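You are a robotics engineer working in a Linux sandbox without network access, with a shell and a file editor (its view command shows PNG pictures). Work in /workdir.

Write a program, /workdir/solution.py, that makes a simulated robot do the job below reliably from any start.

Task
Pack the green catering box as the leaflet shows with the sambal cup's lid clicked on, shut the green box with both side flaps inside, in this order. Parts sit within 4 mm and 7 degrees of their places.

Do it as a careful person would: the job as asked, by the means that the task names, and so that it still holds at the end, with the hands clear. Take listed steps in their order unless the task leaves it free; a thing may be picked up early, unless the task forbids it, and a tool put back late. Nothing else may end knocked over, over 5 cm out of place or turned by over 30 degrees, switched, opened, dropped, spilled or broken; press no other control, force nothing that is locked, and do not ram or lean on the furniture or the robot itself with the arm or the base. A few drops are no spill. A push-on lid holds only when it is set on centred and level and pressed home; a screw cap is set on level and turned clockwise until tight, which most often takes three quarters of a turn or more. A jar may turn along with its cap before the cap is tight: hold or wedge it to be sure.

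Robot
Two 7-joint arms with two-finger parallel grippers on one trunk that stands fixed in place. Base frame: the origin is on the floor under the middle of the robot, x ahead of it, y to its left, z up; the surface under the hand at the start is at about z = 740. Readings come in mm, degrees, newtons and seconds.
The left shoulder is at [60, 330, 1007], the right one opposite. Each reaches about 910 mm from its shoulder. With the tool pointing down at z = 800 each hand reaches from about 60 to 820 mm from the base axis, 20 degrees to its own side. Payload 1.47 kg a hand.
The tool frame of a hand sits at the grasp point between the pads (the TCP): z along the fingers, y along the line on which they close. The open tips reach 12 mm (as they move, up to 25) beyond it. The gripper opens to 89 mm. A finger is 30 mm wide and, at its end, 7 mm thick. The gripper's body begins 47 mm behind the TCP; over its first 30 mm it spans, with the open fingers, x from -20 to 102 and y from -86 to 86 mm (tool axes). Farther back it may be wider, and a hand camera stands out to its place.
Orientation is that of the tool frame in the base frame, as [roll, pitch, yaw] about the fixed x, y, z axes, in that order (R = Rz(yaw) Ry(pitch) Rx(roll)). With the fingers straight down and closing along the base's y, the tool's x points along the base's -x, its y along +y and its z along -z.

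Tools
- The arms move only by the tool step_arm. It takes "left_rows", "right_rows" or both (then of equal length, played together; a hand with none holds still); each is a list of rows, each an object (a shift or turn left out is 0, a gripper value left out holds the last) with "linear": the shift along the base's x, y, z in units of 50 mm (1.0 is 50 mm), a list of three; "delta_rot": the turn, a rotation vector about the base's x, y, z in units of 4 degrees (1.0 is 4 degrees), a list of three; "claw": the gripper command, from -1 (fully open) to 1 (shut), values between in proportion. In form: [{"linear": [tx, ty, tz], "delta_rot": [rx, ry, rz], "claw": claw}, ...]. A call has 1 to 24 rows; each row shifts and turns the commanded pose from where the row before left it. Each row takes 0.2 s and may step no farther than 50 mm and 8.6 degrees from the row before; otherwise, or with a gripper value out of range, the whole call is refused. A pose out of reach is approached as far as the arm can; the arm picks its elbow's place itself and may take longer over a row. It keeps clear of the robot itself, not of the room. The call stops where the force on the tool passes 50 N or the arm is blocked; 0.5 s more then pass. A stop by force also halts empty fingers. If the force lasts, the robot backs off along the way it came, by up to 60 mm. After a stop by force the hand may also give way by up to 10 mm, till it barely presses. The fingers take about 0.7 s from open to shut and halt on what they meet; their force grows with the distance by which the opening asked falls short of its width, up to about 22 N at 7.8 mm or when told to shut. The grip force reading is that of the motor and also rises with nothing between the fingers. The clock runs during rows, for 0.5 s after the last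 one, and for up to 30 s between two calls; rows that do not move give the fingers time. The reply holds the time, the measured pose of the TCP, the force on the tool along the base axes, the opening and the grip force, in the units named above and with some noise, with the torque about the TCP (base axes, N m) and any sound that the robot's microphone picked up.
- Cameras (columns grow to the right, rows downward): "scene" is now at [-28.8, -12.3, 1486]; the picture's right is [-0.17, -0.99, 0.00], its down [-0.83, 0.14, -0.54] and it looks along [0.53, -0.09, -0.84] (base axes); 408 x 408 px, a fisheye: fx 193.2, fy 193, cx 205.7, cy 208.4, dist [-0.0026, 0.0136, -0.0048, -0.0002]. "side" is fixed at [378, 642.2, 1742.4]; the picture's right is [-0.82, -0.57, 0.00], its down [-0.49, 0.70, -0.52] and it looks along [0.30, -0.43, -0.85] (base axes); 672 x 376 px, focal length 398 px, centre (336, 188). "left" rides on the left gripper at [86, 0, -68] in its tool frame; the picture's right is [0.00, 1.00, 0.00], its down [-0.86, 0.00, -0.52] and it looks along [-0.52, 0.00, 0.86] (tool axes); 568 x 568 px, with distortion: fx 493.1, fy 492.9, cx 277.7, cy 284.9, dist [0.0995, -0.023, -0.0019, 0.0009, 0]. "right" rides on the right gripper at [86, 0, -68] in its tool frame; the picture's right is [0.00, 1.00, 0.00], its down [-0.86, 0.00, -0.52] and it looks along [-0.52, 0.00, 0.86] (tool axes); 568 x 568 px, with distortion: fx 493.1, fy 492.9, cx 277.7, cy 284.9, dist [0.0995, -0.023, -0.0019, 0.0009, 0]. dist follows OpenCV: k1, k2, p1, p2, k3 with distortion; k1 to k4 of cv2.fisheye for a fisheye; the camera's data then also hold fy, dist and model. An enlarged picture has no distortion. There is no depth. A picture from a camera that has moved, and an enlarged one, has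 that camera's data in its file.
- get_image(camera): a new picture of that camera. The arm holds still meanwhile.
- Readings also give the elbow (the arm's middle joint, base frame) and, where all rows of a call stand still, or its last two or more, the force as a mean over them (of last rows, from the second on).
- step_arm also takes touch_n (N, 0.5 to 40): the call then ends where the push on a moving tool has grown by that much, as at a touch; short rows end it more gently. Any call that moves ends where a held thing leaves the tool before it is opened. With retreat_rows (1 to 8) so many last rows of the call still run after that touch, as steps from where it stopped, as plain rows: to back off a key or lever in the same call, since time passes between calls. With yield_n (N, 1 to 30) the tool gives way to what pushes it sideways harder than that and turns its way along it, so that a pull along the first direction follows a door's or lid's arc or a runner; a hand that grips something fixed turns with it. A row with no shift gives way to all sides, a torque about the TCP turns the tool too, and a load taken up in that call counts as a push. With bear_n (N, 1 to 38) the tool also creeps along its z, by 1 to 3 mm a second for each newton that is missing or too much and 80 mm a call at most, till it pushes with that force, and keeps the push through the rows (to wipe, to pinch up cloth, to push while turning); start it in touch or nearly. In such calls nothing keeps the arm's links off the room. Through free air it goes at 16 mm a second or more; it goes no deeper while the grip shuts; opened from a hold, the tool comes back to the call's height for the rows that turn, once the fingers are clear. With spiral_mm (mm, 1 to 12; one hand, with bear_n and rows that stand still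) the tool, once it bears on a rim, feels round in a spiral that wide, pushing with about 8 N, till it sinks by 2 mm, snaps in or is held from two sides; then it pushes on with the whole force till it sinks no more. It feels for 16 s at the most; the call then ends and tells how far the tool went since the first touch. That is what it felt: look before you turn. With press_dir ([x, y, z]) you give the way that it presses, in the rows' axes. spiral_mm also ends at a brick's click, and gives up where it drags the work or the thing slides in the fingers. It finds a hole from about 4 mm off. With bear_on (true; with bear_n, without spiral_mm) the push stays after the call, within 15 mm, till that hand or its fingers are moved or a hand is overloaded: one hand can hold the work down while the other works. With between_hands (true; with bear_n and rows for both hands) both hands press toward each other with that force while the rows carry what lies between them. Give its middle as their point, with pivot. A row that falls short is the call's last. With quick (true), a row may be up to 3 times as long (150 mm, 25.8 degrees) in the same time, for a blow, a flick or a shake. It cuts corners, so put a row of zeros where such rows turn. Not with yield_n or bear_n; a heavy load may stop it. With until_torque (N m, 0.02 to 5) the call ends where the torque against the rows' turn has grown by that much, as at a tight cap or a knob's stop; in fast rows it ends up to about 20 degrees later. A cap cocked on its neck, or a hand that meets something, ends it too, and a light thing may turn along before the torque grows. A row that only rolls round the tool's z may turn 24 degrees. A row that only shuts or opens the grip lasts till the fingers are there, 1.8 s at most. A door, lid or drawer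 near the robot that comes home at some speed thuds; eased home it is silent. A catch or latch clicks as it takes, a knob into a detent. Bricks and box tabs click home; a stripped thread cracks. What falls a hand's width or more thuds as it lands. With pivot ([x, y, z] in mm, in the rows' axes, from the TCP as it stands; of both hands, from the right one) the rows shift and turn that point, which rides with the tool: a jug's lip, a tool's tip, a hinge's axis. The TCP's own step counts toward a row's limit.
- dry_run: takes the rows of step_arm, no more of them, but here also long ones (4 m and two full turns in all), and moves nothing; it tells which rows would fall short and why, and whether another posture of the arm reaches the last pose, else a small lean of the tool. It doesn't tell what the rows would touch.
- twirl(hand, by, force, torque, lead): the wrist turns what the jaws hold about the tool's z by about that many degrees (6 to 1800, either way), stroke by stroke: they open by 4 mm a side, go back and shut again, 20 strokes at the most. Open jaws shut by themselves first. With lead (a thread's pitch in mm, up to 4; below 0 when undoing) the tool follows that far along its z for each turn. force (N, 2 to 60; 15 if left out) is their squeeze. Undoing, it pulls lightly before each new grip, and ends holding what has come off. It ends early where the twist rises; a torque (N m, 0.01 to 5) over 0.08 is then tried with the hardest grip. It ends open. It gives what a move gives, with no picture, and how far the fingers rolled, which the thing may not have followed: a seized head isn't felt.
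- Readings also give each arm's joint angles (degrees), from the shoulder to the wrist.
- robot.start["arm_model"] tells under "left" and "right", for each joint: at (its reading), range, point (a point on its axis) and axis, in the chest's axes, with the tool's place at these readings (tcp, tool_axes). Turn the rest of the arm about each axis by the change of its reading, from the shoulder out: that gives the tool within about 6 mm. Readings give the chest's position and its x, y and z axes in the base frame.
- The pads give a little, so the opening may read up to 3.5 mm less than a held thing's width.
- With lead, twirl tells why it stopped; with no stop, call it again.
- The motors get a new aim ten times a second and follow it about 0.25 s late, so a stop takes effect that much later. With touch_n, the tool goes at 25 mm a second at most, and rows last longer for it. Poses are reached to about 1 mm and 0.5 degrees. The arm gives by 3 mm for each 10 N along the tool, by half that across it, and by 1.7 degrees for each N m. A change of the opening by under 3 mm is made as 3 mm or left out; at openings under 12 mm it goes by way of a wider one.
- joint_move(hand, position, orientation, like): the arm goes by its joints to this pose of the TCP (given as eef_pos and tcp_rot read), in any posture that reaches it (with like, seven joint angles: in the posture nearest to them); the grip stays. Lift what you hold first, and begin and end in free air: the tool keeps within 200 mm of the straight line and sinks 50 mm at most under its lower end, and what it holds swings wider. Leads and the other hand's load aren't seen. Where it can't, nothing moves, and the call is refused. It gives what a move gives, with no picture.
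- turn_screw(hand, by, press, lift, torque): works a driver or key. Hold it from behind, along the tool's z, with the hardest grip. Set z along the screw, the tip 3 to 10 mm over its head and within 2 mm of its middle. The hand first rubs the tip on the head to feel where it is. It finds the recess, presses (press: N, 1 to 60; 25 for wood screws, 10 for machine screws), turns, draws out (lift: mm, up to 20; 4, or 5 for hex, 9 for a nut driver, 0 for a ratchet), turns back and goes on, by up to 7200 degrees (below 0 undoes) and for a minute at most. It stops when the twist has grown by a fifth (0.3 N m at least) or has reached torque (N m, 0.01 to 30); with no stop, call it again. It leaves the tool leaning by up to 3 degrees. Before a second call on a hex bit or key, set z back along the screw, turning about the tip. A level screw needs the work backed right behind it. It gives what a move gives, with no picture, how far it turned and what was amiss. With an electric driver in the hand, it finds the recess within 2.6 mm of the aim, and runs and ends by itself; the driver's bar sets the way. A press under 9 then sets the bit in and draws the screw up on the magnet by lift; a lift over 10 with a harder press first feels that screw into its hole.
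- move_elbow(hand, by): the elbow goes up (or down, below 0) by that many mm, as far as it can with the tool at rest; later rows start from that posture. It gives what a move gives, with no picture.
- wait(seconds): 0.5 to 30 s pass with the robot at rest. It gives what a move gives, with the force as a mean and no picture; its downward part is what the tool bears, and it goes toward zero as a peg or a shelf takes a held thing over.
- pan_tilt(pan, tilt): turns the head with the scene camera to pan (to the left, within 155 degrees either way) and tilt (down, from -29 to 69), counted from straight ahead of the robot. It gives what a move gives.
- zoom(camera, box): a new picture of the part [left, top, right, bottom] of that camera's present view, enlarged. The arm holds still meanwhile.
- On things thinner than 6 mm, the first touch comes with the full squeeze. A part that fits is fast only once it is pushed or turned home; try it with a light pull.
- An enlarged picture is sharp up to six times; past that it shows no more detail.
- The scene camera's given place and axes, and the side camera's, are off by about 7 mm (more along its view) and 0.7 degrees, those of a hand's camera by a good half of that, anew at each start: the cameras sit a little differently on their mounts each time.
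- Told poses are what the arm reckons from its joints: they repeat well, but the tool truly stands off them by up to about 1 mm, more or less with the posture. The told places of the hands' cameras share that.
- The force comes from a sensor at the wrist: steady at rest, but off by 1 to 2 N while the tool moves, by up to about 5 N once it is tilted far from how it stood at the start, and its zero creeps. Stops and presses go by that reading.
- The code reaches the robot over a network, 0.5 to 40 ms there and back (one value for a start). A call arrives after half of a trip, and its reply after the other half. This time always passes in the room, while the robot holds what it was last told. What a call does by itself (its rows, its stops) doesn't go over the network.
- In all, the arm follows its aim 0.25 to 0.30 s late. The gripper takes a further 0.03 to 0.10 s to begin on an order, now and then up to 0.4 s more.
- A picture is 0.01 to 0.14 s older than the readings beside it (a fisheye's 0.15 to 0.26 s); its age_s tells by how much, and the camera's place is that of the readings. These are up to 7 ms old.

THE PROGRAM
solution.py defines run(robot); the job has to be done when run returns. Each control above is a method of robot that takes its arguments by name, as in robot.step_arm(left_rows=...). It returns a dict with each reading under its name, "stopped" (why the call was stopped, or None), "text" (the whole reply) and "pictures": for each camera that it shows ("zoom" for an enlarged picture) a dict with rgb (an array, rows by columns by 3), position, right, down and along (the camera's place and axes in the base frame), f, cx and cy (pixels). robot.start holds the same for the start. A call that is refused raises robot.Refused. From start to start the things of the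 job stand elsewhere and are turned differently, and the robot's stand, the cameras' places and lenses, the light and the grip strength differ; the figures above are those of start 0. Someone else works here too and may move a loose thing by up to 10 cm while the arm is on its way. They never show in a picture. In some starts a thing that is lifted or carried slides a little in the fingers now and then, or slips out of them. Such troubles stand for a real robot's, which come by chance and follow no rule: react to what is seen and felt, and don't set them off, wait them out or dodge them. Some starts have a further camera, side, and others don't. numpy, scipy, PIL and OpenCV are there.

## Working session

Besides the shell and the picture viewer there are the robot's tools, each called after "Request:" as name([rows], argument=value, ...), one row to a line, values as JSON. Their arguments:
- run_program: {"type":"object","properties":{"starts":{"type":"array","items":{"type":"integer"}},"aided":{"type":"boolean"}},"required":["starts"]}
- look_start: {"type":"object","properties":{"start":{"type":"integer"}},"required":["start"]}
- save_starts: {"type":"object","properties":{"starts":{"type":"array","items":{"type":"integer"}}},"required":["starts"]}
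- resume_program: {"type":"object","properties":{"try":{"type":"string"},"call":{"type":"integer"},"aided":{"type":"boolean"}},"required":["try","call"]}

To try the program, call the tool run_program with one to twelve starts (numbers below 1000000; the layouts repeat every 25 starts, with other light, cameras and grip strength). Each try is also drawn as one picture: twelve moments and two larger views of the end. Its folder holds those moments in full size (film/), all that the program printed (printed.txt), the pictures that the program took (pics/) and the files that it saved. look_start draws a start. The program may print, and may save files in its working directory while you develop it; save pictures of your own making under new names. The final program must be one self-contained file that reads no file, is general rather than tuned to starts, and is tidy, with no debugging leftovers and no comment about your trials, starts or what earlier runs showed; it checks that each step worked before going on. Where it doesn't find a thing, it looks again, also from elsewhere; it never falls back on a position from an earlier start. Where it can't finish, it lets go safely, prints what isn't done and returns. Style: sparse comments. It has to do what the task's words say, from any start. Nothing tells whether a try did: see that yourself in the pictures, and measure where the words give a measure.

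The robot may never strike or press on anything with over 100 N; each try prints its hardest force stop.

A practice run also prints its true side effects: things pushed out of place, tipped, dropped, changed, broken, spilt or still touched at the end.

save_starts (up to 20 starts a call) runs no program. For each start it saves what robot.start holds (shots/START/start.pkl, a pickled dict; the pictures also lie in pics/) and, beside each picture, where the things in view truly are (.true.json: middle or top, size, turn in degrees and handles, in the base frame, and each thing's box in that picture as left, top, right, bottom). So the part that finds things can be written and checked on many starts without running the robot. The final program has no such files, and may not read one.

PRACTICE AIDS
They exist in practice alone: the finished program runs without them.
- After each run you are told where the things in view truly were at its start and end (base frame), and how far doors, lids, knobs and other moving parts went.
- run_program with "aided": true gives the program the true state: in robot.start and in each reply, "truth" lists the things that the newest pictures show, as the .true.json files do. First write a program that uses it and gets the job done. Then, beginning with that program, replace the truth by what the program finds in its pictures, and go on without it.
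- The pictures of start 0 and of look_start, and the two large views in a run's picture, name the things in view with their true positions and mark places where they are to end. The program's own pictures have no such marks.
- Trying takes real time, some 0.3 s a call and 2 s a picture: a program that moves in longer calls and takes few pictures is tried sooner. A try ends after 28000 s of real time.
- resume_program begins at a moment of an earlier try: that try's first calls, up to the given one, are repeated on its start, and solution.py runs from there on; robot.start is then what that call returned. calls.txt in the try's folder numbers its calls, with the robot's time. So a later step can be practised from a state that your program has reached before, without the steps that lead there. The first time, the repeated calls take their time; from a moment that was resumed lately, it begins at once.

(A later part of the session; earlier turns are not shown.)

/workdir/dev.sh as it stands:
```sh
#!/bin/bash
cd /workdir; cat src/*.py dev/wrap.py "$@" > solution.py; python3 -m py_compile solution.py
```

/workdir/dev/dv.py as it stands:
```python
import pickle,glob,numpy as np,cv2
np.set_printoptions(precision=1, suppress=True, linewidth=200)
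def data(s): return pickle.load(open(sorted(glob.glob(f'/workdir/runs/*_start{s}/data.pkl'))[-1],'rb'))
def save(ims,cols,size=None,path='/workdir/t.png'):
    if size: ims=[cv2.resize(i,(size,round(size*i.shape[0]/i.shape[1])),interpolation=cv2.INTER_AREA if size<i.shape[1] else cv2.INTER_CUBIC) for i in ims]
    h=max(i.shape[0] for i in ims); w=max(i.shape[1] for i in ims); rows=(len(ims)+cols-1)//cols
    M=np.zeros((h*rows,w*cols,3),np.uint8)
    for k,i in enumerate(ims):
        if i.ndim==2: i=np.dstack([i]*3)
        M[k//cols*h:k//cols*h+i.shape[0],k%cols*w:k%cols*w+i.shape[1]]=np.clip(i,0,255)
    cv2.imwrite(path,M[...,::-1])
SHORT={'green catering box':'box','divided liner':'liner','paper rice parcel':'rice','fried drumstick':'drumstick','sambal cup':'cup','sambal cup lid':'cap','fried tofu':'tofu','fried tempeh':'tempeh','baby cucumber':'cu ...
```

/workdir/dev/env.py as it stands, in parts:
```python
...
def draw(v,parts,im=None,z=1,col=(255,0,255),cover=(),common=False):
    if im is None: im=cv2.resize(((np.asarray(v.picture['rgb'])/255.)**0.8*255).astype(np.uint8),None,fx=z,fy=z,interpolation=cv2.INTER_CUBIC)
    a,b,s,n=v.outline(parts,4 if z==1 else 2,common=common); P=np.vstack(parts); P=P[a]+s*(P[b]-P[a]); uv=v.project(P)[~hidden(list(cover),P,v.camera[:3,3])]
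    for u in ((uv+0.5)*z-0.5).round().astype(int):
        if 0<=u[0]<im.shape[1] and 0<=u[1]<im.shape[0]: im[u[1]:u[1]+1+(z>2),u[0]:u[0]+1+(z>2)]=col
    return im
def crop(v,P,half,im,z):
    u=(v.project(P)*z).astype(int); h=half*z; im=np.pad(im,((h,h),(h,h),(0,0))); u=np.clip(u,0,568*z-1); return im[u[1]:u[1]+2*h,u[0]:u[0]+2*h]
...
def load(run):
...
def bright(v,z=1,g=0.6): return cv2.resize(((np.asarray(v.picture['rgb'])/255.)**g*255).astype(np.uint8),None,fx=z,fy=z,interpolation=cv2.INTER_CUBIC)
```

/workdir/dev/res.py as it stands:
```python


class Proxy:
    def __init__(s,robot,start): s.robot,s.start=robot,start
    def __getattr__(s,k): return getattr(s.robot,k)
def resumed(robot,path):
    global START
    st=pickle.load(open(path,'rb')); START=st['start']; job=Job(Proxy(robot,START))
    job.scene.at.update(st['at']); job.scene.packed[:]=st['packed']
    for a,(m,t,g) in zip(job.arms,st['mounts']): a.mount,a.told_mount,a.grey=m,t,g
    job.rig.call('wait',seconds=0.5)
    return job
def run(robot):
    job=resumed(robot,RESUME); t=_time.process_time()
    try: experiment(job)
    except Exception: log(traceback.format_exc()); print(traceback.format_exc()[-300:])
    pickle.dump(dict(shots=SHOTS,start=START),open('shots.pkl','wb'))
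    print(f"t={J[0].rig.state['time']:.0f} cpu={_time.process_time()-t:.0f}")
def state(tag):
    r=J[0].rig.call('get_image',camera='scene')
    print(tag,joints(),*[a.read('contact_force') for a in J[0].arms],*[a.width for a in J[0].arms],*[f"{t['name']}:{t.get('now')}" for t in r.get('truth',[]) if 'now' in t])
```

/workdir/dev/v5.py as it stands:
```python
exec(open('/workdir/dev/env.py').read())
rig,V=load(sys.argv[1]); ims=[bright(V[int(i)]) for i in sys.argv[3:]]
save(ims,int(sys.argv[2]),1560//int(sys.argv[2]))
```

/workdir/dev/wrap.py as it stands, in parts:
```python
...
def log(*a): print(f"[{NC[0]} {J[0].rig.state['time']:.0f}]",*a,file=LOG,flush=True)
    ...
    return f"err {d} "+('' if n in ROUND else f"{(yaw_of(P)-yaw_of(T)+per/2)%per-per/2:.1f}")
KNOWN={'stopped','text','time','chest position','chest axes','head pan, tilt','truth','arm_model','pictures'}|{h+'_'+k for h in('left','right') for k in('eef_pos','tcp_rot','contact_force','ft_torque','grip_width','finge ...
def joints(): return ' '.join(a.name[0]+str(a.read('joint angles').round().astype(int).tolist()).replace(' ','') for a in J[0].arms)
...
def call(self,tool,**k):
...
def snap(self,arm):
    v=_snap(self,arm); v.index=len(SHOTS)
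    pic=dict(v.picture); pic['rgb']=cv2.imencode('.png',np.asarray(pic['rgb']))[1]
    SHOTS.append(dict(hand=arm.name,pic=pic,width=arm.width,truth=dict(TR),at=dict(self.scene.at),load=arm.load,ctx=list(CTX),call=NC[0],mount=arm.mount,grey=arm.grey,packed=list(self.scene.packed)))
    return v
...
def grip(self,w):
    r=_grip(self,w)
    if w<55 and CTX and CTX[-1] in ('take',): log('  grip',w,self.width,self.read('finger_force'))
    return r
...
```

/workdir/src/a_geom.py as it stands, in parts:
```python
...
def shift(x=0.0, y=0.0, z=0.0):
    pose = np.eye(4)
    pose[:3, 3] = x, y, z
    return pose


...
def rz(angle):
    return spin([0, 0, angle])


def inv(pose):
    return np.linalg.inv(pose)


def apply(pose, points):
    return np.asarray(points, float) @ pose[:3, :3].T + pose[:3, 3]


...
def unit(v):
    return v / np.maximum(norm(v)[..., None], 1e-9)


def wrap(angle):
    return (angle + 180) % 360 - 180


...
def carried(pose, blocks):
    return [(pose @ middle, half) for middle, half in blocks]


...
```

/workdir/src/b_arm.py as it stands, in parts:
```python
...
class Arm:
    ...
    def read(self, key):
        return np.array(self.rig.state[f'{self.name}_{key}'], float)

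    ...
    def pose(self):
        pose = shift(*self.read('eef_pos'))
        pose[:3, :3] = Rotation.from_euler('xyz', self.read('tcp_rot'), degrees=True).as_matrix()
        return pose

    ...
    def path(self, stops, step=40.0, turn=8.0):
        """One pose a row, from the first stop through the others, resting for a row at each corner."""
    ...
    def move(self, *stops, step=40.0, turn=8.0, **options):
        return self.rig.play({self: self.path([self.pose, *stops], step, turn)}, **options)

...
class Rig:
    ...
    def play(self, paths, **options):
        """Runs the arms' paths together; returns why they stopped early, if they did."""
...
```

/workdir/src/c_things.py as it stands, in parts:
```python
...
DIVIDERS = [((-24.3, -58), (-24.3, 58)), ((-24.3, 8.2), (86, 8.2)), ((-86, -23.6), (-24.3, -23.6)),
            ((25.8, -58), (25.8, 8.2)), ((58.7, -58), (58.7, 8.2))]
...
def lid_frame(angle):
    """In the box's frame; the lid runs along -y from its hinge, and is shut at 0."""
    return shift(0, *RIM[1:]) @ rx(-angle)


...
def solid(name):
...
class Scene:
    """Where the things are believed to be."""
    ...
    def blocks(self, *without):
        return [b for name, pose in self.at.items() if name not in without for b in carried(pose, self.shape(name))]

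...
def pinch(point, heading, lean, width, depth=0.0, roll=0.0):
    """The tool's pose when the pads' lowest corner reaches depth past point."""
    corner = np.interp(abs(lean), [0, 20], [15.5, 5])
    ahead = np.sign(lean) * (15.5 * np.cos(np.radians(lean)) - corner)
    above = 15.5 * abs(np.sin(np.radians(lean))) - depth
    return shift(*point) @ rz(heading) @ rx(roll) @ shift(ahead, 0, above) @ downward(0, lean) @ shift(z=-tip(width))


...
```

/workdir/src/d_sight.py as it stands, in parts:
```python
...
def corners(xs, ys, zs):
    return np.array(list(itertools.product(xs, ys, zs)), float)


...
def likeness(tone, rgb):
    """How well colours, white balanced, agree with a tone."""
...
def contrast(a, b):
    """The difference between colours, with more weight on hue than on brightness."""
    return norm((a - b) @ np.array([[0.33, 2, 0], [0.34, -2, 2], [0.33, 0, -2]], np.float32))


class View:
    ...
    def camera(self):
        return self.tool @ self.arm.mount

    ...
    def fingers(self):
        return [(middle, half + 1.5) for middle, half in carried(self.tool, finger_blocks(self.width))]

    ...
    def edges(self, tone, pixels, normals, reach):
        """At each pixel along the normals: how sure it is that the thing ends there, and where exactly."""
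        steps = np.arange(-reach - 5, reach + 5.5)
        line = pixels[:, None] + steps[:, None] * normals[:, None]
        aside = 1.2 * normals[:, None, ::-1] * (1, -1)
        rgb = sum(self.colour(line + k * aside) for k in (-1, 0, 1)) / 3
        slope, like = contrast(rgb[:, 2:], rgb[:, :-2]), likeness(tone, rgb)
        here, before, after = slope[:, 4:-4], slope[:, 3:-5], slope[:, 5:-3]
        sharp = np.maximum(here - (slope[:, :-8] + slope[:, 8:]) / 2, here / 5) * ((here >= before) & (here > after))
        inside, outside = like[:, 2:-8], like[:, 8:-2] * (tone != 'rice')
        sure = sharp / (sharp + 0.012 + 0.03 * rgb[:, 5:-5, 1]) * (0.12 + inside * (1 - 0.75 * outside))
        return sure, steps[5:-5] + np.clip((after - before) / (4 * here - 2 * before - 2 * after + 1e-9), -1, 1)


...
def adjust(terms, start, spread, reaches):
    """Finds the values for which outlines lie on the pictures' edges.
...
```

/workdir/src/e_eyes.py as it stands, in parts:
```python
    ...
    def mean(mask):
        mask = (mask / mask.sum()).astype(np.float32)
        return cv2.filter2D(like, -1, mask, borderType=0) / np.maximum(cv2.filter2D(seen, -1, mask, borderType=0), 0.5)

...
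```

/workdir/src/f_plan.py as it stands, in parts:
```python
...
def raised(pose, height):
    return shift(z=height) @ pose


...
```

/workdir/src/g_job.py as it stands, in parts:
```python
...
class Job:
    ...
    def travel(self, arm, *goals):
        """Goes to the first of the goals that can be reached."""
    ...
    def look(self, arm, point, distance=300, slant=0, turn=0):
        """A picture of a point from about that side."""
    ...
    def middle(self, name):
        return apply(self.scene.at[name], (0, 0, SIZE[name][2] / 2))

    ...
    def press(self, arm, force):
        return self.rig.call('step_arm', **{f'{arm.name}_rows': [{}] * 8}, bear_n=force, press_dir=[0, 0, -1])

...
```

View /workdir/runs/019_start6/film.png

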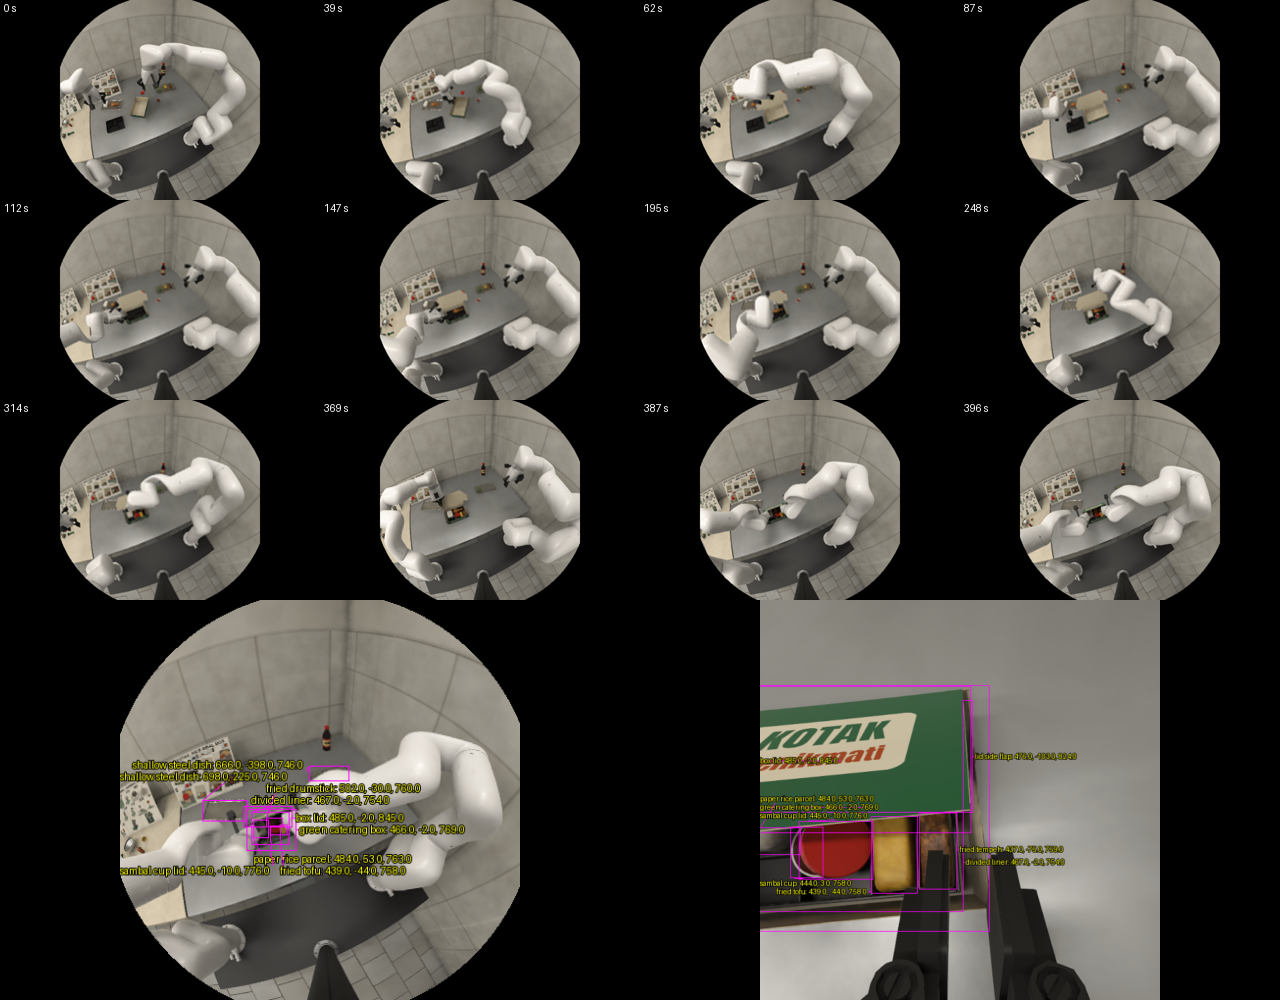

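```bash
cd /workdir; cat runs/019_start6/log.txt | cut -c1-250; cat runs/019_start6/calls.txt | tail -5; python3 dev/v5.py 019_start6 3 0 1 2 3 4 5
```

```text
[1 350] EXTRA wait {'left_mean force': [0.28, -0.52, 0.62], 'right_mean force': [0.35, 0.06, 0.05]}
[1 350] TEXT wait left_mean force: [0.28, -0.52, 0.62]
[1 350] TEXT wait right_mean force: [0.35, 0.06, 0.05]
[2 353] EXTRA step_arm {"right joints allow a turn about the tool's z of": [180.0, -240.0]}
[2 353] TEXT step_arm right joints allow a turn about the tool's z of: [180.0, -240.0]
[5 358] EXTRA get_image {'taken': ''}
[5 358] TEXT get_image taken
[6 359] EXTRA step_arm {'left_mean force': [-0.18, -0.31, 0.48], "left joints allow a turn about the tool's z of": [240.0, -280.0], 'right_mean force': [0.42, 0.1, 0.12]}
[6 359] TEXT step_arm left_mean force: [-0.18, -0.31, 0.48]
[6 359] TEXT step_arm left joints allow a turn about the tool's z of: [240.0, -280.0]
[7 362] EXTRA step_arm {"left joints allow a turn about the tool's z of": [120.0, -260.0]}
[8 362] EXTRA get_image {'taken': ''}
[9 364] EXTRA step_arm {"left joints allow a turn about the tool's z of": [140.0, -260.0]}
[10 365] EXTRA step_arm {'left_mean force': [-0.63, 0.36, -0.29], "left joints allow a turn about the tool's z of": [140.0, -260.0], 'right_mean force': [0.48, 0.2, 0.05]}
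[10 365] TEXT step_arm left_mean force: [-0.63, 0.36, -0.29]
[11 365] EXTRA get_image {'taken': ''}
[12 369] EXTRA step_arm {"left joints allow a turn about the tool's z of": [240.0, -160.0]}
[13 369] EXTRA get_image {'taken': ''}
[14 370] EXTRA step_arm {'left_mean force': [-0.38, 0.5, -0.49], "right joints allow a turn about the tool's z of": [280.0, -240.0], 'right_mean force': [0.44, 0.19, -0.04]}
[14 370] TEXT step_arm right_mean force: [0.44, 0.19, -0.04]
[15 374] EXTRA step_arm {"right joints allow a turn about the tool's z of": [260.0, -120.0]}
[16 374] EXTRA get_image {'taken': ''}
[17 376] EXTRA step_arm {"right joints allow a turn about the tool's z of": [260.0, -140.0]}
[18 377] EXTRA step_arm {'left_mean force': [-0.42, 0.28, -0.38], "right joints allow a turn about the tool's z of": [260.0, -140.0], 'right_mean force': [0.65, -0.03, 0.01]}
[18 377] TEXT step_arm right_mean force: [0.65, -0.03, 0.01]
[19 377] EXTRA get_image {'taken': ''}
[20 380] EXTRA step_arm {"right joints allow a turn about the tool's z of": [160.0, -240.0]}
[21 380] EXTRA get_image {'taken': ''}
[22 381] EXTRA step_arm {'left_mean force': [-0.24, 0.3, -0.43], "right joints allow a turn about the tool's z of": [160.0, -240.0], 'right_mean force': [0.76, -0.37, 0.16]}
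[23 383] EXTRA step_arm {"left joints allow a turn about the tool's z of": [220.0, -130.0], "right joints allow a turn about the tool's z of": [130.0, -220.0]}
[24 383] EXTRA get_image {'taken': ''}
[25 385] EXTRA step_arm {"left joints allow a turn about the tool's z of": [260.0, -80.0], "right joints allow a turn about the tool's z of": [90.0, -260.0]}
[26 385] EXTRA get_image {'taken': ''}
[27 387] EXTRA step_arm {"left joints allow a turn about the tool's z of": [310.0, -30.0], "right joints allow a turn about the tool's z of": [30.0, -310.0]}
[28 387] EXTRA get_image {'taken': ''}
[29 387] EXTRA get_image {'taken': ''}
[30 387] EXTRA get_image {'taken': ''}
[31 388] EXTRA step_arm {'left_mean force': [1.02, -0.47, 0.93], "left joints allow a turn about the tool's z of": [310.0, -30.0], 'right_mean force': [0.88, -0.47, 2.74]}
[32 389] EXTRA step_arm {'left_mean force': [0.98, -0.51, 0.89], "right joints allow a turn about the tool's z of": [30.0, -310.0], 'right_mean force': [0.43, 0.03, 0.79]}
[33 389] EXTRA get_image {'taken': ''}
[34 390] EXTRA step_arm {"left joints allow a turn about the tool's z of": [290.0, -50.0], "right joints allow a turn about the tool's z of": [50.0, -290.0]}
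[35 390] EXTRA get_image {'taken': ''}
[36 396] EXTRA wait {'left_mean force': [1.19, -0.59, 1.55], 'right_mean force': [0.49, 0.11, 0.07]}
[37 396] EXTRA get_image {'taken': ''}
251 388.8 s get_image
252 390.3 s step_arm
253 390.3 s get_image
254 395.9 s wait
255 395.9 s get_image
```

```bash
cd /workdir
python3 - <<'E'
s=open('/workdir/dev/wrap.py').read()
s=s.replace("'contact_force','ft_torque',","'contact_force','mean force','ft_torque',").replace("; SAID=set()","|{'taken'}|{h+\" joints allow a turn about the tool's z of\" for h in('left','right')}; SAID=set()")
open('/workdir/dev/wrap.py','w').write(s)
E
cat > dev/x2.py <<'E'
RESUME='/workdir/runs/018_start6/state_218.pkl'
def experiment(job):
    sc=job.scene; box=sc.at['box']; L,R=job.arms
    sc.lid=45; sc.folds=[92,92]
    job.rig.play({a:a.path([a.pose,raised(a.pose,100),a.rest]) for a in job.arms})
    state('rest')
    R.grip(0)
    def on(t): return box@shift(*apply(lid_frame(t),(0,-125,0)))@pinch((0,15.5,0),90,0,0)
    job.travel(R,on(70))
    job.eyes.snap(R)
    for a0,a1 in ((70,30),(30,10),(10,4),(4,1),(1,-1)):
        print(job.rig.play({R:np.array([R.pose]+[on(t) for t in np.linspace(a0,a1,7)[1:]])}),R.pose[:3,3])
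        state(f'lid {a1}')
    r=job.press(R,6); print(R.pose[:3,3]); state('pressed')
    R.move(raised(R.pose,60),step=15)
    state('out')
    for k in (20,-20): job.look(R,job.middle('box'),300,30,k)
    job.rig.call('wait',seconds=20)
    state('later')
E
./dev.sh dev/res.py dev/x2.py
```

```text
(no output)
```

Request:
resume_program(try="019_start6", call=255, aided=true)

```text
start 6: the program ran to its end; ended at 418 s after 21 calls; force stops 0; side effects: none; picture: runs/020_start6/film.png
truly, at the start (base frame, mm): green catering box middle [519.0, -57.0, 769.0], turned 148.0 degrees; divided liner middle [445.0, 223.0, 753.0], turned 88.0 degrees; paper rice parcel middle [723.0, 285.0, 764.0], turned -113.0 degrees; baby cucumber middle [673.0, -334.0, 756.0], turned -16.0 degrees; fried drumstick middle [681.0, 184.0, 760.0], turned -105.0 degrees; sambal cup middle [523.0, -250.0, 755.0], turned -126.0 degrees; fried tofu middle [666.0, -398.0, 758.0], turned -101.0 degrees; fried tempeh middle [660.0, -461.0, 760.0], turned -92.0 degrees; sambal cup lid middle [710.0, -141.0, 745.0], turned 2.0 degrees; box lid middle [473.0, -130.0, 865.0], turned to -8.1 degrees (shut 97.0, open 0.0); lid side flap middle [370.0, -63.0, 856.0], turned to -0.0 degrees (shut 101.0, open 0.0); lid side flap middle [578.0, -194.0, 856.0], turned to -0.0 degrees (shut 101.0, open 0.0); shallow steel dish middle [698.0, 225.0, 746.0], turned -113.0 degrees
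truly, at the end (base frame, mm): green catering box middle [466.0, -1.0, 769.0], turned -90.0 degrees; divided liner middle [467.0, -1.0, 754.0], turned -91.0 degrees; paper rice parcel middle [485.0, 53.0, 763.0], turned -90.0 degrees; baby cucumber middle [673.0, -334.0, 756.0], turned -16.0 degrees; fried drumstick middle [502.0, -30.0, 760.0], turned -89.0 degrees; fried tofu middle [439.0, -44.0, 758.0], turned -88.0 degrees; fried tempeh middle [437.0, -74.0, 759.0], turned -91.0 degrees; sambal cup lid middle [445.0, -9.0, 776.0], turned 28.0 degrees; box lid middle [466.0, -1.0, 795.0], turned to 98.0 degrees (shut 97.0, open 0.0); shallow steel dish middle [698.0, 225.0, 746.0], turned -113.0 degrees
truly, parts that move: box lid turns from 97 (shut) to 0 (open) degrees: -8.1 at the start, -10.6 to 98 on the way, 98 at the end; lid side flap turns from 101 (shut) to 0 (open) degrees: -0 at the start, -0 to -0 on the way, -0 at the end; lid side flap turns from 101 (shut) to 0 (open) degrees: -0 at the start, -0 to -0 on the way, -0 at the end; lid side flap turns from 101 (shut) to 0 (open) degrees: -0 at the start, -0 to -0 on the way, -0 at the end; lid side flap turns from 101 (shut) to 0 (open) degrees: -0 at the start, -0 to 98.2 on the way, 97.4 at the end; lid side flap turns from 101 (shut) to 0 (open) degrees: -0 at the start, -0 to -0 on the way, -0 at the end; lid side flap turns from 101 (shut) to 0 (open) degrees: -0 at the start, -0 to -0 on the way, -0 at the end; lid side flap turns from 101 (shut) to 0 (open) degrees: -0.4 at the start, -0.4 to -0.4 on the way, -0.4 at the end
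rest l[44,-65,-34,136,-35,93,20] r[44,-65,-34,136,-34,93,20] [ 0.5 -0.2  0.7] [ 0.6  0.2 -0.1] 13.7 13.9 lid side flap:91.7 lid side flap:91.7
None [442.7  -2.2 884.1]
lid 30 l[44,-65,-34,136,-35,93,20] r[76,15,-38,117,11,52,32] [ 0.3 -0.3  0.7] [0.6 0.1 0.2] 13.7 0.0 box lid:67.1 lid side flap:93.8 lid side flap:93.8
None [427.8  -2.  842.3]
lid 10 l[44,-65,-34,136,-35,93,20] r[76,17,-36,121,14,46,32] [ 0.4 -0.2  0.9] [0.5 0.1 0. ] 13.7 0.0 box lid:98.0 lid side flap:96.9 lid side flap:96.9
None [426.5  -2.1 829.9]
lid 4 l[44,-65,-34,136,-35,93,20] r[76,18,-35,122,15,44,31] [ 0.5 -0.3  0.9] [0.6 0.1 0. ] 13.7 0.0 box lid:98.0 lid side flap:96.9 lid side flap:96.9
None [426.7  -1.4 822.9]
lid 1 l[44,-65,-34,136,-35,93,20] r[75,19,-34,122,16,43,30] [ 0.5 -0.4  0.8] [0.7 0.1 0.1] 13.7 0.0 box lid:98.0 lid side flap:96.9 lid side flap:96.9
None [426.2  -2.3 819.9]
lid -1 l[44,-65,-34,136,-35,93,20] r[75,19,-34,122,16,42,30] [ 0.6 -0.4  0.8] [0.5 0.1 1.7] 13.7 0.0 box lid:98.0 lid side flap:96.9 lid side flap:96.9
[426.4  -1.9 819.5]
pressed l[44,-65,-34,136,-35,93,20] r[75,19,-34,123,16,42,31] [ 0.4 -0.3  0.9] [-0.1 -1.6  6.3] 13.7 0.0 box lid:98.0 lid side flap:96.9 lid side flap:96.9
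out l[44,-65,-34,136,-35,93,20] r[77,13,-36,120,10,50,35] [ 0.5 -0.3  0.9] [0.7 0.1 0. ] 13.7 0.0 box lid:98.0 lid side flap:96.9 lid side flap:96.9
cks(OPEN)), obstacles, 25) > 20])
    ~~~~~~~~~~~^^^^^^^^^^^^^^^^^^^^^^^^^^^^^^^^^^^^^^^^^^^^^^^^^^^^^^^^^^^^^^^^^^^^^^^^^^^^^^^^^^^^^^^^^^^^^^^^^^^
  File "solution.py", line 960, in travel
    raise Trouble(f'the {arm.name} hand has no free way')
<run_path>.Trouble: the right hand has no free way

t=418 cpu=8
```

View /workdir/runs/020_start6/film.png

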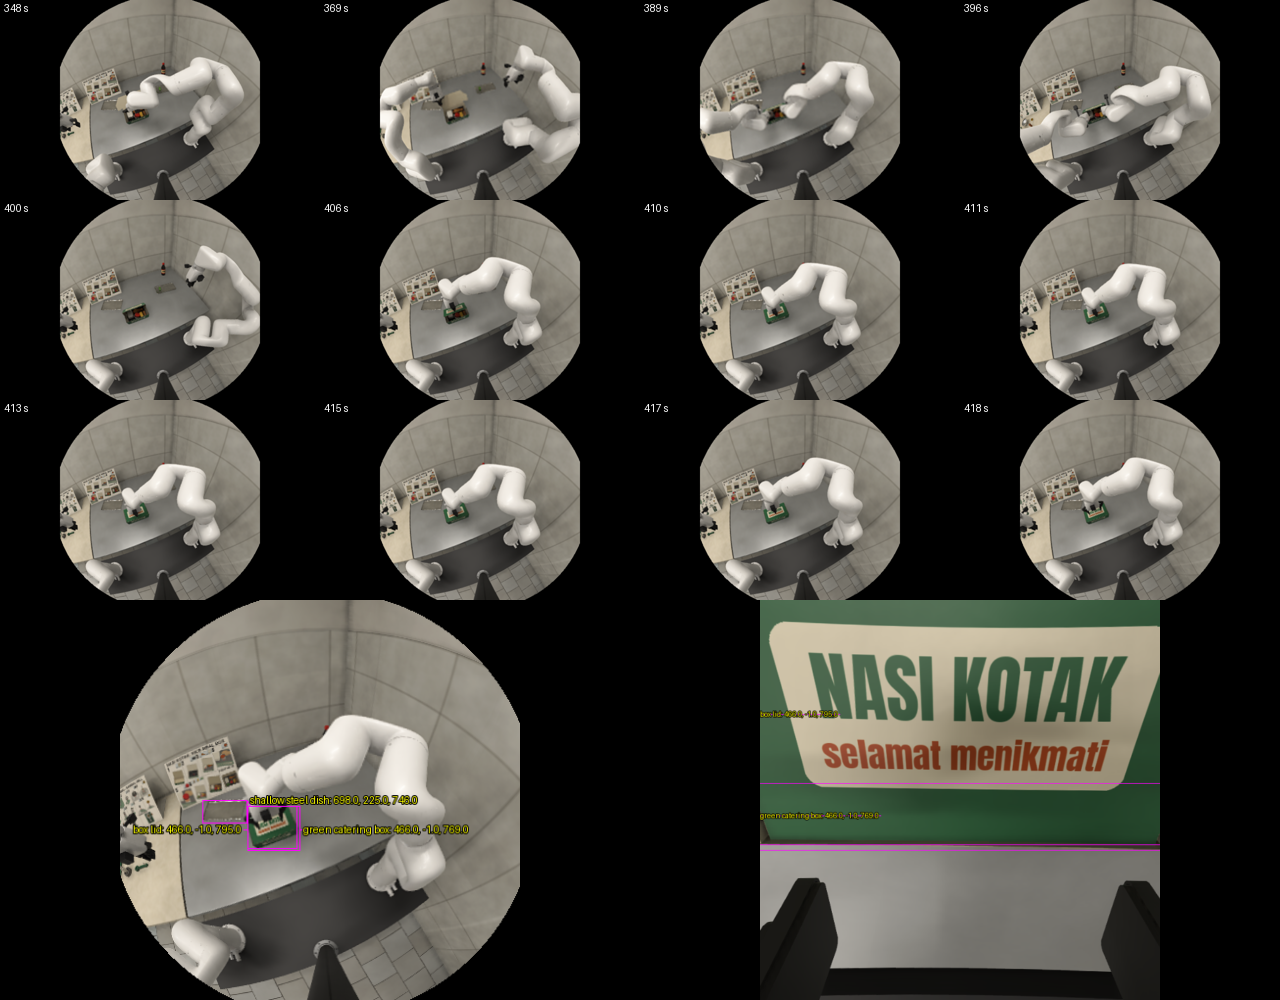

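```bash
cd /workdir; cat runs/020_start6/log.txt | cut -c1-250 | head; cat runs/020_start6/calls.txt | tail -22 | tr '\n' ';'
```

```text
[9 408] EXTRA step_arm {'heard': 'thud'}
[9 408] TEXT step_arm heard: thud
[21 418] Traceback (most recent call last):
  File "solution.py", line 1246, in run
    try: experiment(job)
         ~~~~~~~~~~^^^^^
  File "solution.py", line 1269, in experiment
    for k in (20,-20): job.look(R,job.middle('box'),300,30,k)
                       ~~~~~~~~^^^^^^^^^^^^^^^^^^^^^^^^^^^^^^
  File "solution.py", line 986, in look
255 395.9 s get_image;256 396.9 s wait;257 400.2 s step_arm;258 400.2 s get_image;259 401.4 s step_arm;260 404.4 s step_arm;261 404.4 s get_image;262 406.1 s step_arm;263 406.1 s get_image;264 407.9 s step_arm;265 407.9 s get_image;266 409.7 s step_arm;267 409.7 s get_image;268 411.5 s step_arm;269 411.5 s get_image;270 413.2 s step_arm;271 413.2 s get_image;272 415.4 s step_arm;273 415.4 s get_image;274 416.8 s step_arm;275 416.8 s get_image;276 418.2 s step_arm;
```

```bash
cd /workdir
python3 dev/v5.py 018_start6 3 21 22 27 45 57 63
```

```text
(no output)
```

View /workdir/t.png

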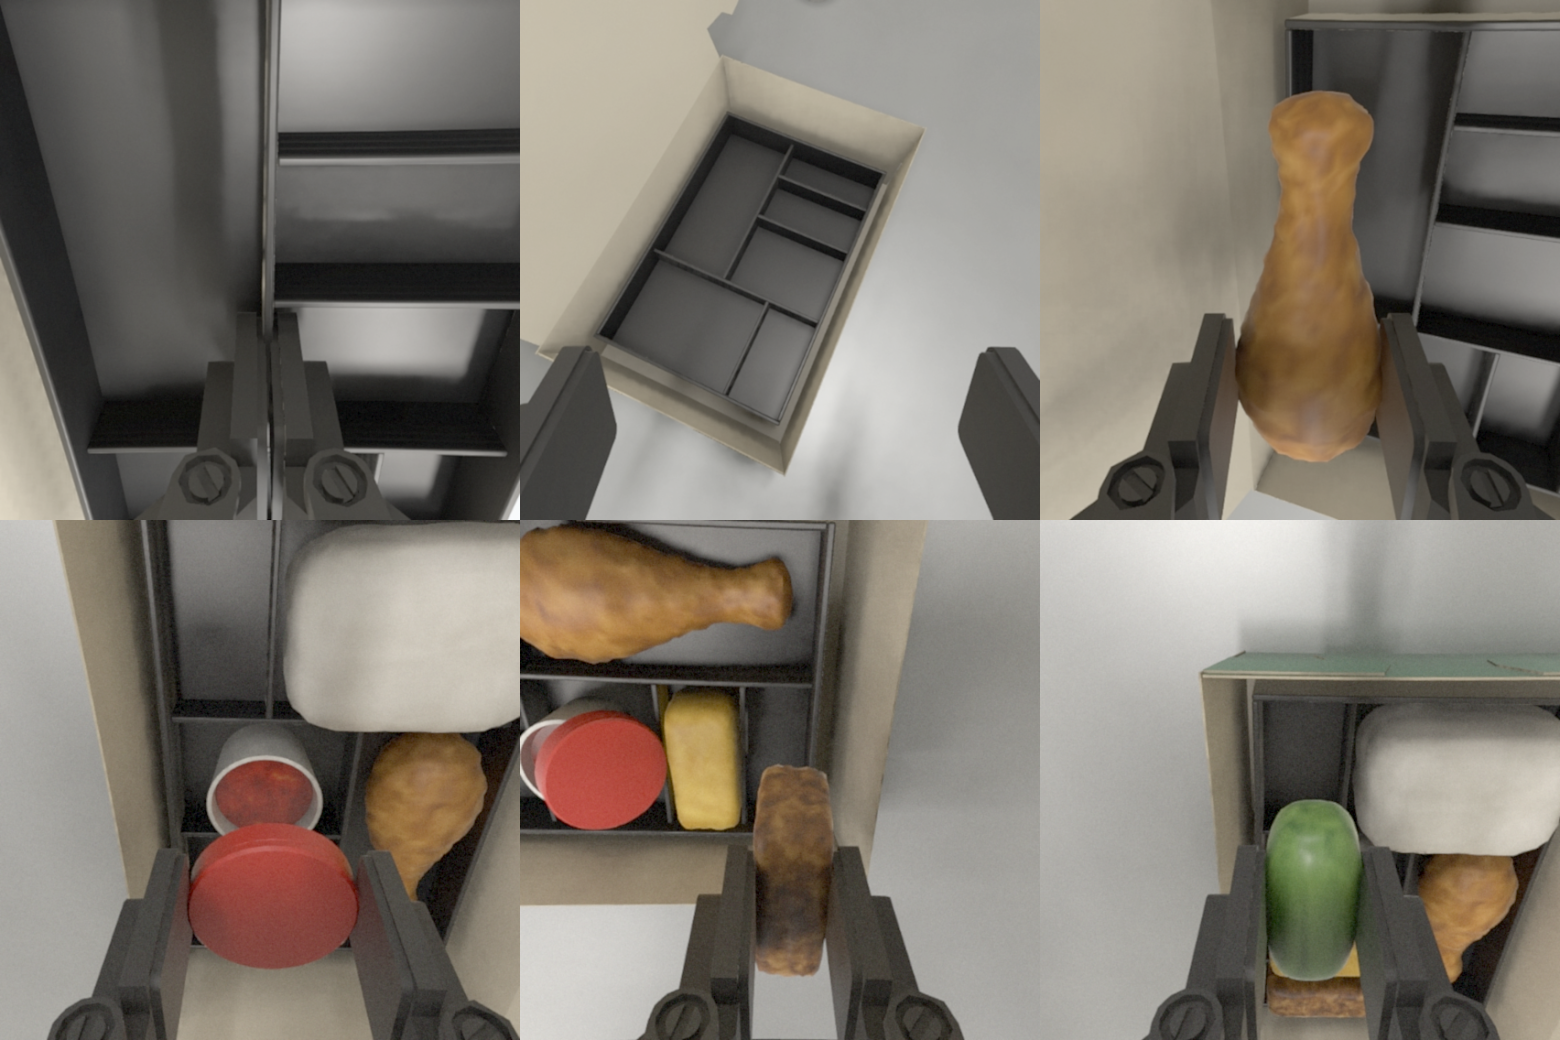

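```bash
cd /workdir; python3 - <<'E'
s=open('src/d_sight.py').read()
old=s[s.index("        slope, like = contrast("):s.index("        return sure, steps[5:-5]")]
new='''        if tone == 'ribs':  # lighter than whatever lies beside them
            light = np.log(rgb.mean(-1) + 0.05)
            slope = np.maximum(light[:, :-2] - light[:, 2:], 0)
            faint, fitting = 0.1, likeness('liner', rgb[:, 7:-3] / 2)
        else:
            slope, like = contrast(rgb[:, 2:], rgb[:, :-2]), likeness(tone, rgb)
            faint, fitting = 0.012 + 0.03 * rgb[:, 5:-5, 1], like[:, 2:-8] * (1 - 0.75 * like[:, 8:-2] * (tone != 'rice'))
        here, before, after = slope[:, 4:-4], slope[:, 3:-5], slope[:, 5:-3]
        sharp = np.maximum(here - (slope[:, :-8] + slope[:, 8:]) / 2, here / 5) * ((here >= before) & (here > after))
        sure = sharp / (sharp + faint) * (0.12 + fitting)
'''
s=s.replace(old,new)
open('src/d_sight.py','w').write(s)
E
cat > dev/r1.py <<'E'
exec(open('/workdir/dev/env.py').read())
def ribs(top,t,D=DIVIDERS): return [corners((min(a[0],b[0])-t,max(a[0],b[0])+t),(min(a[1],b[1])-t,max(a[1],b[1])+t),(top,)) for a,b in D]
for run,ids in (('018_start6',(18,19,22,23)),('018_start11',(18,19,22,23))):
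    rig,V=load(run)
    for grp in (ids[:2],ids[2:]):
        vs=[V[i] for i in grp]; T=vs[-1].T['liner']; sc=Scene({k:v for k,v in vs[-1].T.items() if k=='box'}); sc.lid=107
        def D(x): return [((x[5], -58), (x[5], 58)), ((x[5], x[6]), (86, x[6])), ((-86, x[7]), (x[5], x[7])), ((x[8], -58), (x[8], x[6])), ((x[9], -58), (x[9], x[6]))]
        terms=[]
        for v in vs:
            cover=v.fingers()+sc.blocks()+carried(T,solid('liner')[1:5])
            P=lambda x:T@shift(x[0],x[1],0)@rz(x[2])
            terms.append((v,'ribs',cover,lambda x,v=v:(v.camera,[apply(P(x),p) for p in ribs(x[3],x[4],D(x))])))
            terms.append((v,'liner',v.fingers()+sc.blocks(),lambda x,v=v:(v.camera,[apply(P(x),corners((-x[10],x[10]),(-x[11],x[11]),(25.5,)))])))
        x0=np.array([0,0,0,17.5,0.9,-24.3,8.2,-23.6,25.8,58.7,87.7,59.8])
        x,q,n=adjust(terms,x0,[4,4,2]+[.01]*9,(8,5,3))
        x,q2,n=adjust(terms,x,[4,4,2,2,.5]+[1]*7,(3,3,3))
        print(run,grp,x,f'{q:.2f} {q2:.2f}',n)
E
python3 dev/r1.py
```

```text
018_start6 (18, 19) [  0.5  -0.    0.   16.    1.  -24.4   7.8 -22.8  26.4  60.   88.   59.8] 0.65 0.75 1086
018_start6 (22, 23) [ -0.7   1.4  -0.   20.1   1.1 -23.8   7.8 -24.1  26.3  59.1  87.4  60.4] 0.59 0.65 966
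018_start11 (18, 19) [  0.9  -0.2  -0.4  18.    1.3 -24.3   7.7 -23.6  25.8  58.6  87.8  60.3] 0.60 0.67 161
018_start11 (22, 23) [  1.4  -0.4   0.5  18.2   0.5 -24.5   9.3 -24.2  25.9  58.7  87.8  60.2] 0.42 0.55 520
```

```bash
cd /workdir; cat > dev/r2.py <<'E'
exec(open('/workdir/dev/env.py').read())
def ribs(top,t,D=DIVIDERS): return [corners((min(a[0],b[0])-t,max(a[0],b[0])+t),(min(a[1],b[1])-t,max(a[1],b[1])+t),(top,)) for a,b in D]
ims=[]
for run,ids in (('018_start6',(19,22)),('018_start11',(22,23))):
    rig,V=load(run)
    for i in ids:
        v=V[i]; T=v.T['liner']; im=bright(v,3,0.5)
        im2=draw(v,[apply(T,p) for p in ribs(17.5,1)],im.copy(),3)
        im2=draw(v,[apply(T,corners((-87.7,87.7),(-59.8,59.8),(25.5,)))],im2,3,(0,255,0))
        ims.append(crop(v,apply(T,(35,-10,17)),130,im2,3))
save(ims,2,760)
E
python3 dev/r2.py
```

```text
(no output)
```

View /workdir/t.png

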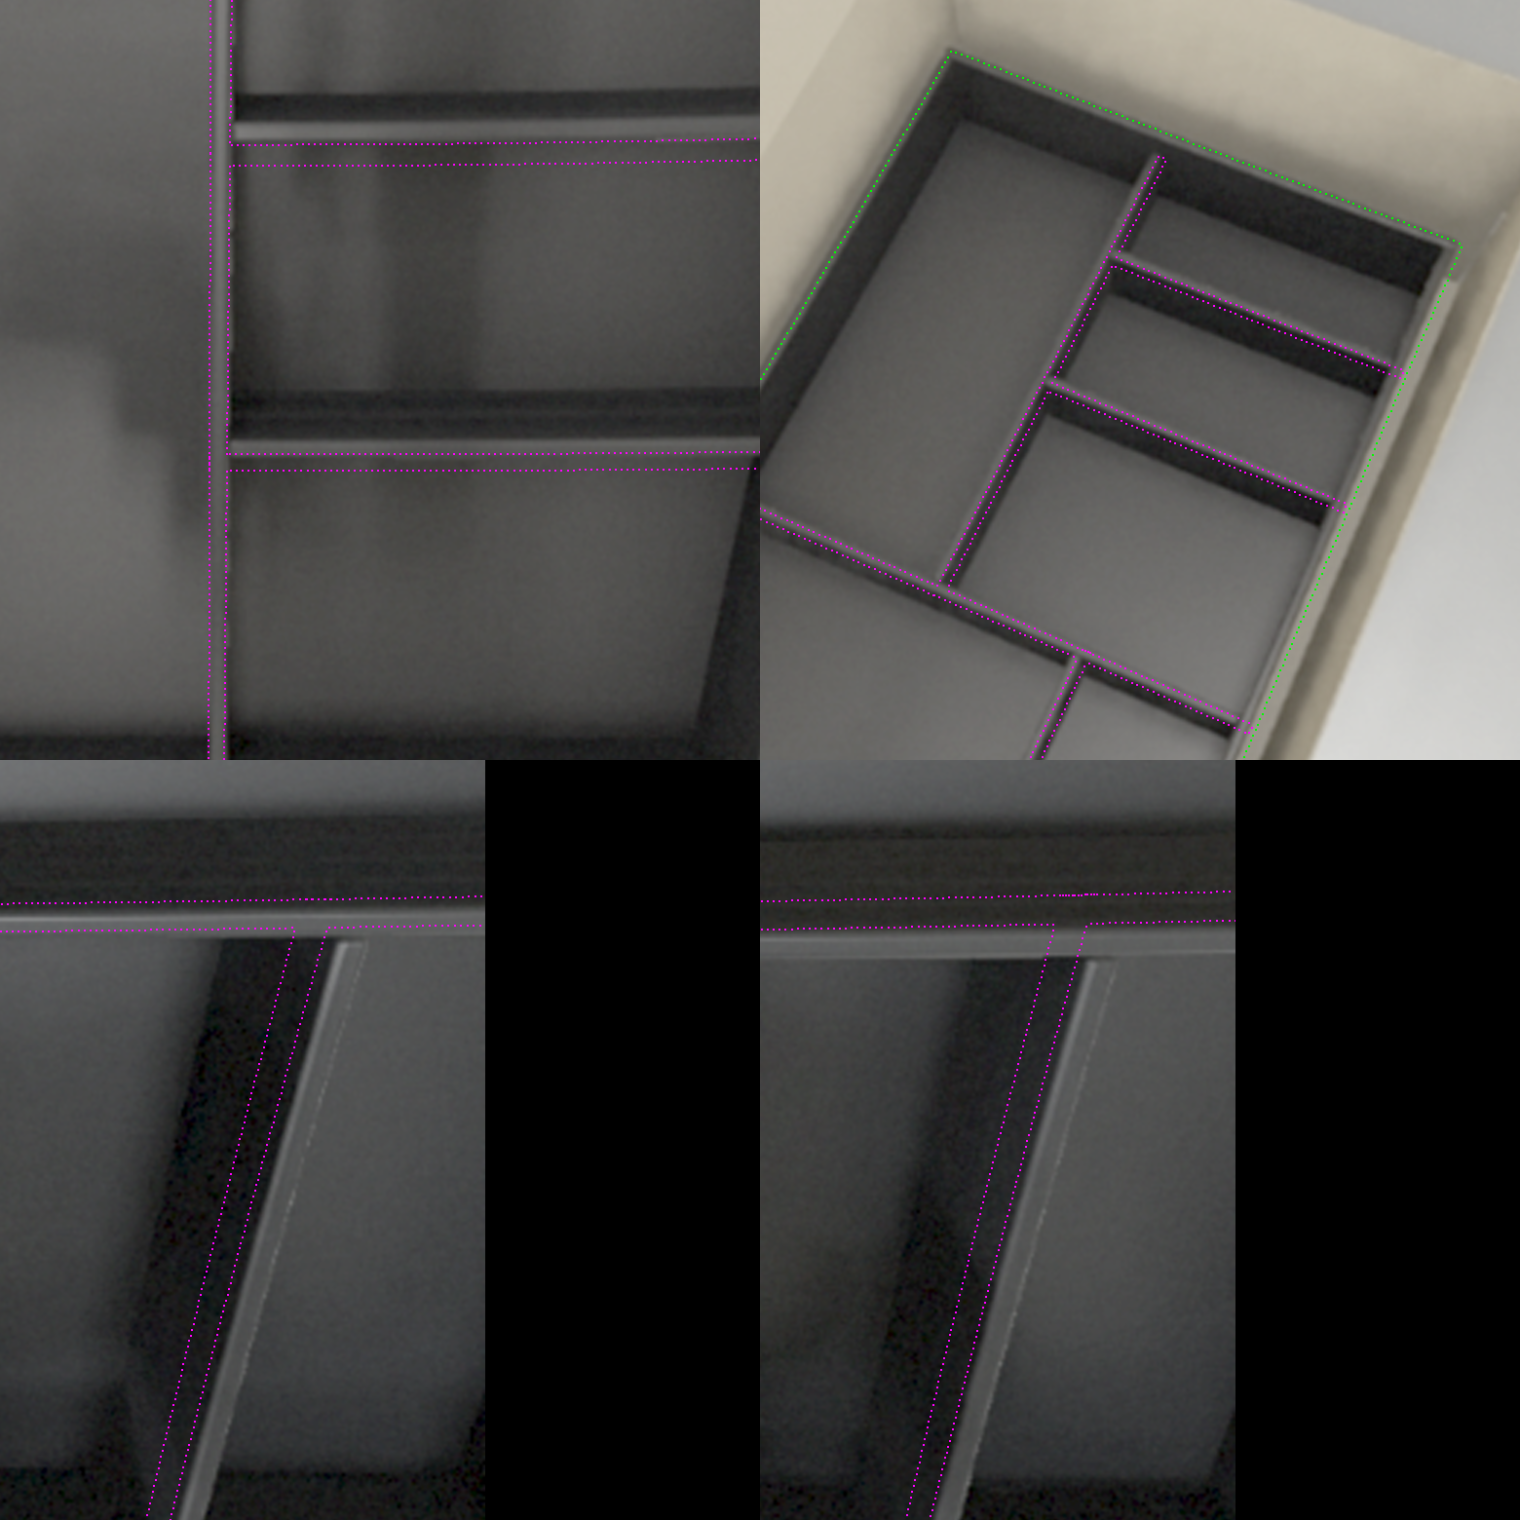

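```bash
cd /workdir; python3 - <<'E'
s=open('src/d_sight.py').read()
old=s[s.index("        if tone == 'ribs'"):s.index("        else:\n            slope, like")]
new='''        if tone == 'walls':  # darker than the level faces above and below them
            light = np.log(rgb.mean(-1) + 0.05)
            slope, faint = np.maximum(light[:, 2:] - light[:, :-2], 0), 0.08
            fitting = likeness('liner', rgb[:, 2:-8]) * likeness('liner', rgb[:, 7:-3] / 2)
'''
s=s.replace(old,new)
open('src/d_sight.py','w').write(s)
E
cat > dev/r1.py <<'E'
exec(open('/workdir/dev/env.py').read())
def faces(eye,D,top,floor,t,X,Y):
    parts=[]; c=[(-X,-Y),(X,-Y),(X,Y),(-X,Y)]
    for a,b,z in [(*d,top) for d in D]+[(p,q,25.5) for p,q in zip(c,c[1:]+c[:1])]:
        a,b=np.array(a),np.array(b); n=unit(b-a)[::-1]*(-1,1); side=(eye[:2]-a)@n
        if (side if z>25 else abs(side))>0.15*eye[2]:
            parts.append(np.array([(*(p+t*np.sign(side)*n),h) for p in (a,b) for h in (floor,z)]))
    return parts
ims=[]
for run in ('018_start6','018_start11'):
    rig,V=load(run)
    for grp in ([v for v in V if v.s['ctx'][-1:]==['take'] and v.s['packed']==[] and 'pack' in v.s['ctx'] and not v.s['load']],[v for v in V if v.s['packed']==['liner'] and v.s['ctx']==['pack']],[v for v in V if len(v.s['packed'])==2 and v.s['ctx']==['pack']]):
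        vs=grp; T=vs[-1].T['liner']; sc=Scene({k:v for k,v in vs[-1].T.items() if k in ['box']+vs[-1].s['packed'] and k!='liner'}); sc.lid=107
        def D(x): return [((x[5], -58), (x[5], 58)), ((x[5], x[6]), (86, x[6])), ((-86, x[7]), (x[5], x[7])), ((x[8], -58), (x[8], x[6])), ((x[9], -58), (x[9], x[6]))]
        terms=[]
        for v in vs:
            cover=v.fingers()+sc.blocks()+carried(T,solid('liner')[1:])
            P=lambda x:T@shift(x[0],x[1],0)@rz(x[2]); eye=apply(inv(T),v.camera[:3,3])
            terms.append((v,'walls',cover,lambda x,v=v,eye=eye:(v.camera,[apply(P(x),p) for p in faces(eye,D(x),x[3],x[12],x[4],x[10]-1,x[11]-1)])))
            terms.append((v,'liner',v.fingers()+sc.blocks(),lambda x,v=v:(v.camera,[apply(P(x),corners((-x[10],x[10]),(-x[11],x[11]),(25.5,)))])))
        x0=np.array([0,0,0,17.5,0.9,-24.3,8.2,-23.6,25.8,58.7,87.7,59.8,2.5])
        x,q,n=adjust(terms,x0,[4,4,2]+[.01]*10,(8,5,3))
        x,q2,n=adjust(terms,x,[4,4,2,2,.5]+[1]*8,(3,3,3))
        print(run,[v.index for v in grp],x,f'{q:.2f} {q2:.2f}',n)
E
python3 dev/r1.py
```

```text
018_start6 [18, 19] [  0.6  -1.7  -0.   19.1   1.2 -22.4   8.4 -23.4  27.4  60.4  87.9  60.1   3.2] 0.66 0.76 1295
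018_start6 [22, 23] [ -0.3   0.9  -0.   18.7   1.  -23.7   8.2 -23.6  26.3  59.2  87.7  59.9   4.3] 0.72 0.77 1027
018_start6 [28, 29] [  0.3   0.9   0.5  19.1   1.2 -23.8   8.1 -23.6  26.4  59.3  87.8  59.8   4.6] 0.69 0.75 986
018_start11 [20, 21] [  1.9  -0.2  -0.6  21.    1.3 -24.8   8.8 -22.9  26.1  58.6  87.2  60.2   3.6] 0.68 0.75 1242
018_start11 [24, 25] [  0.1  -1.2   0.1  19.8   1.  -23.1   8.2 -23.6  26.7  59.1  87.3  59.5   4.8] 0.69 0.78 1028
018_start11 [30, 31] [  0.9  -1.8   0.2  19.5   1.1 -23.3   8.  -23.6  26.3  58.9  87.1  59.4   4.6] 0.65 0.74 920
```

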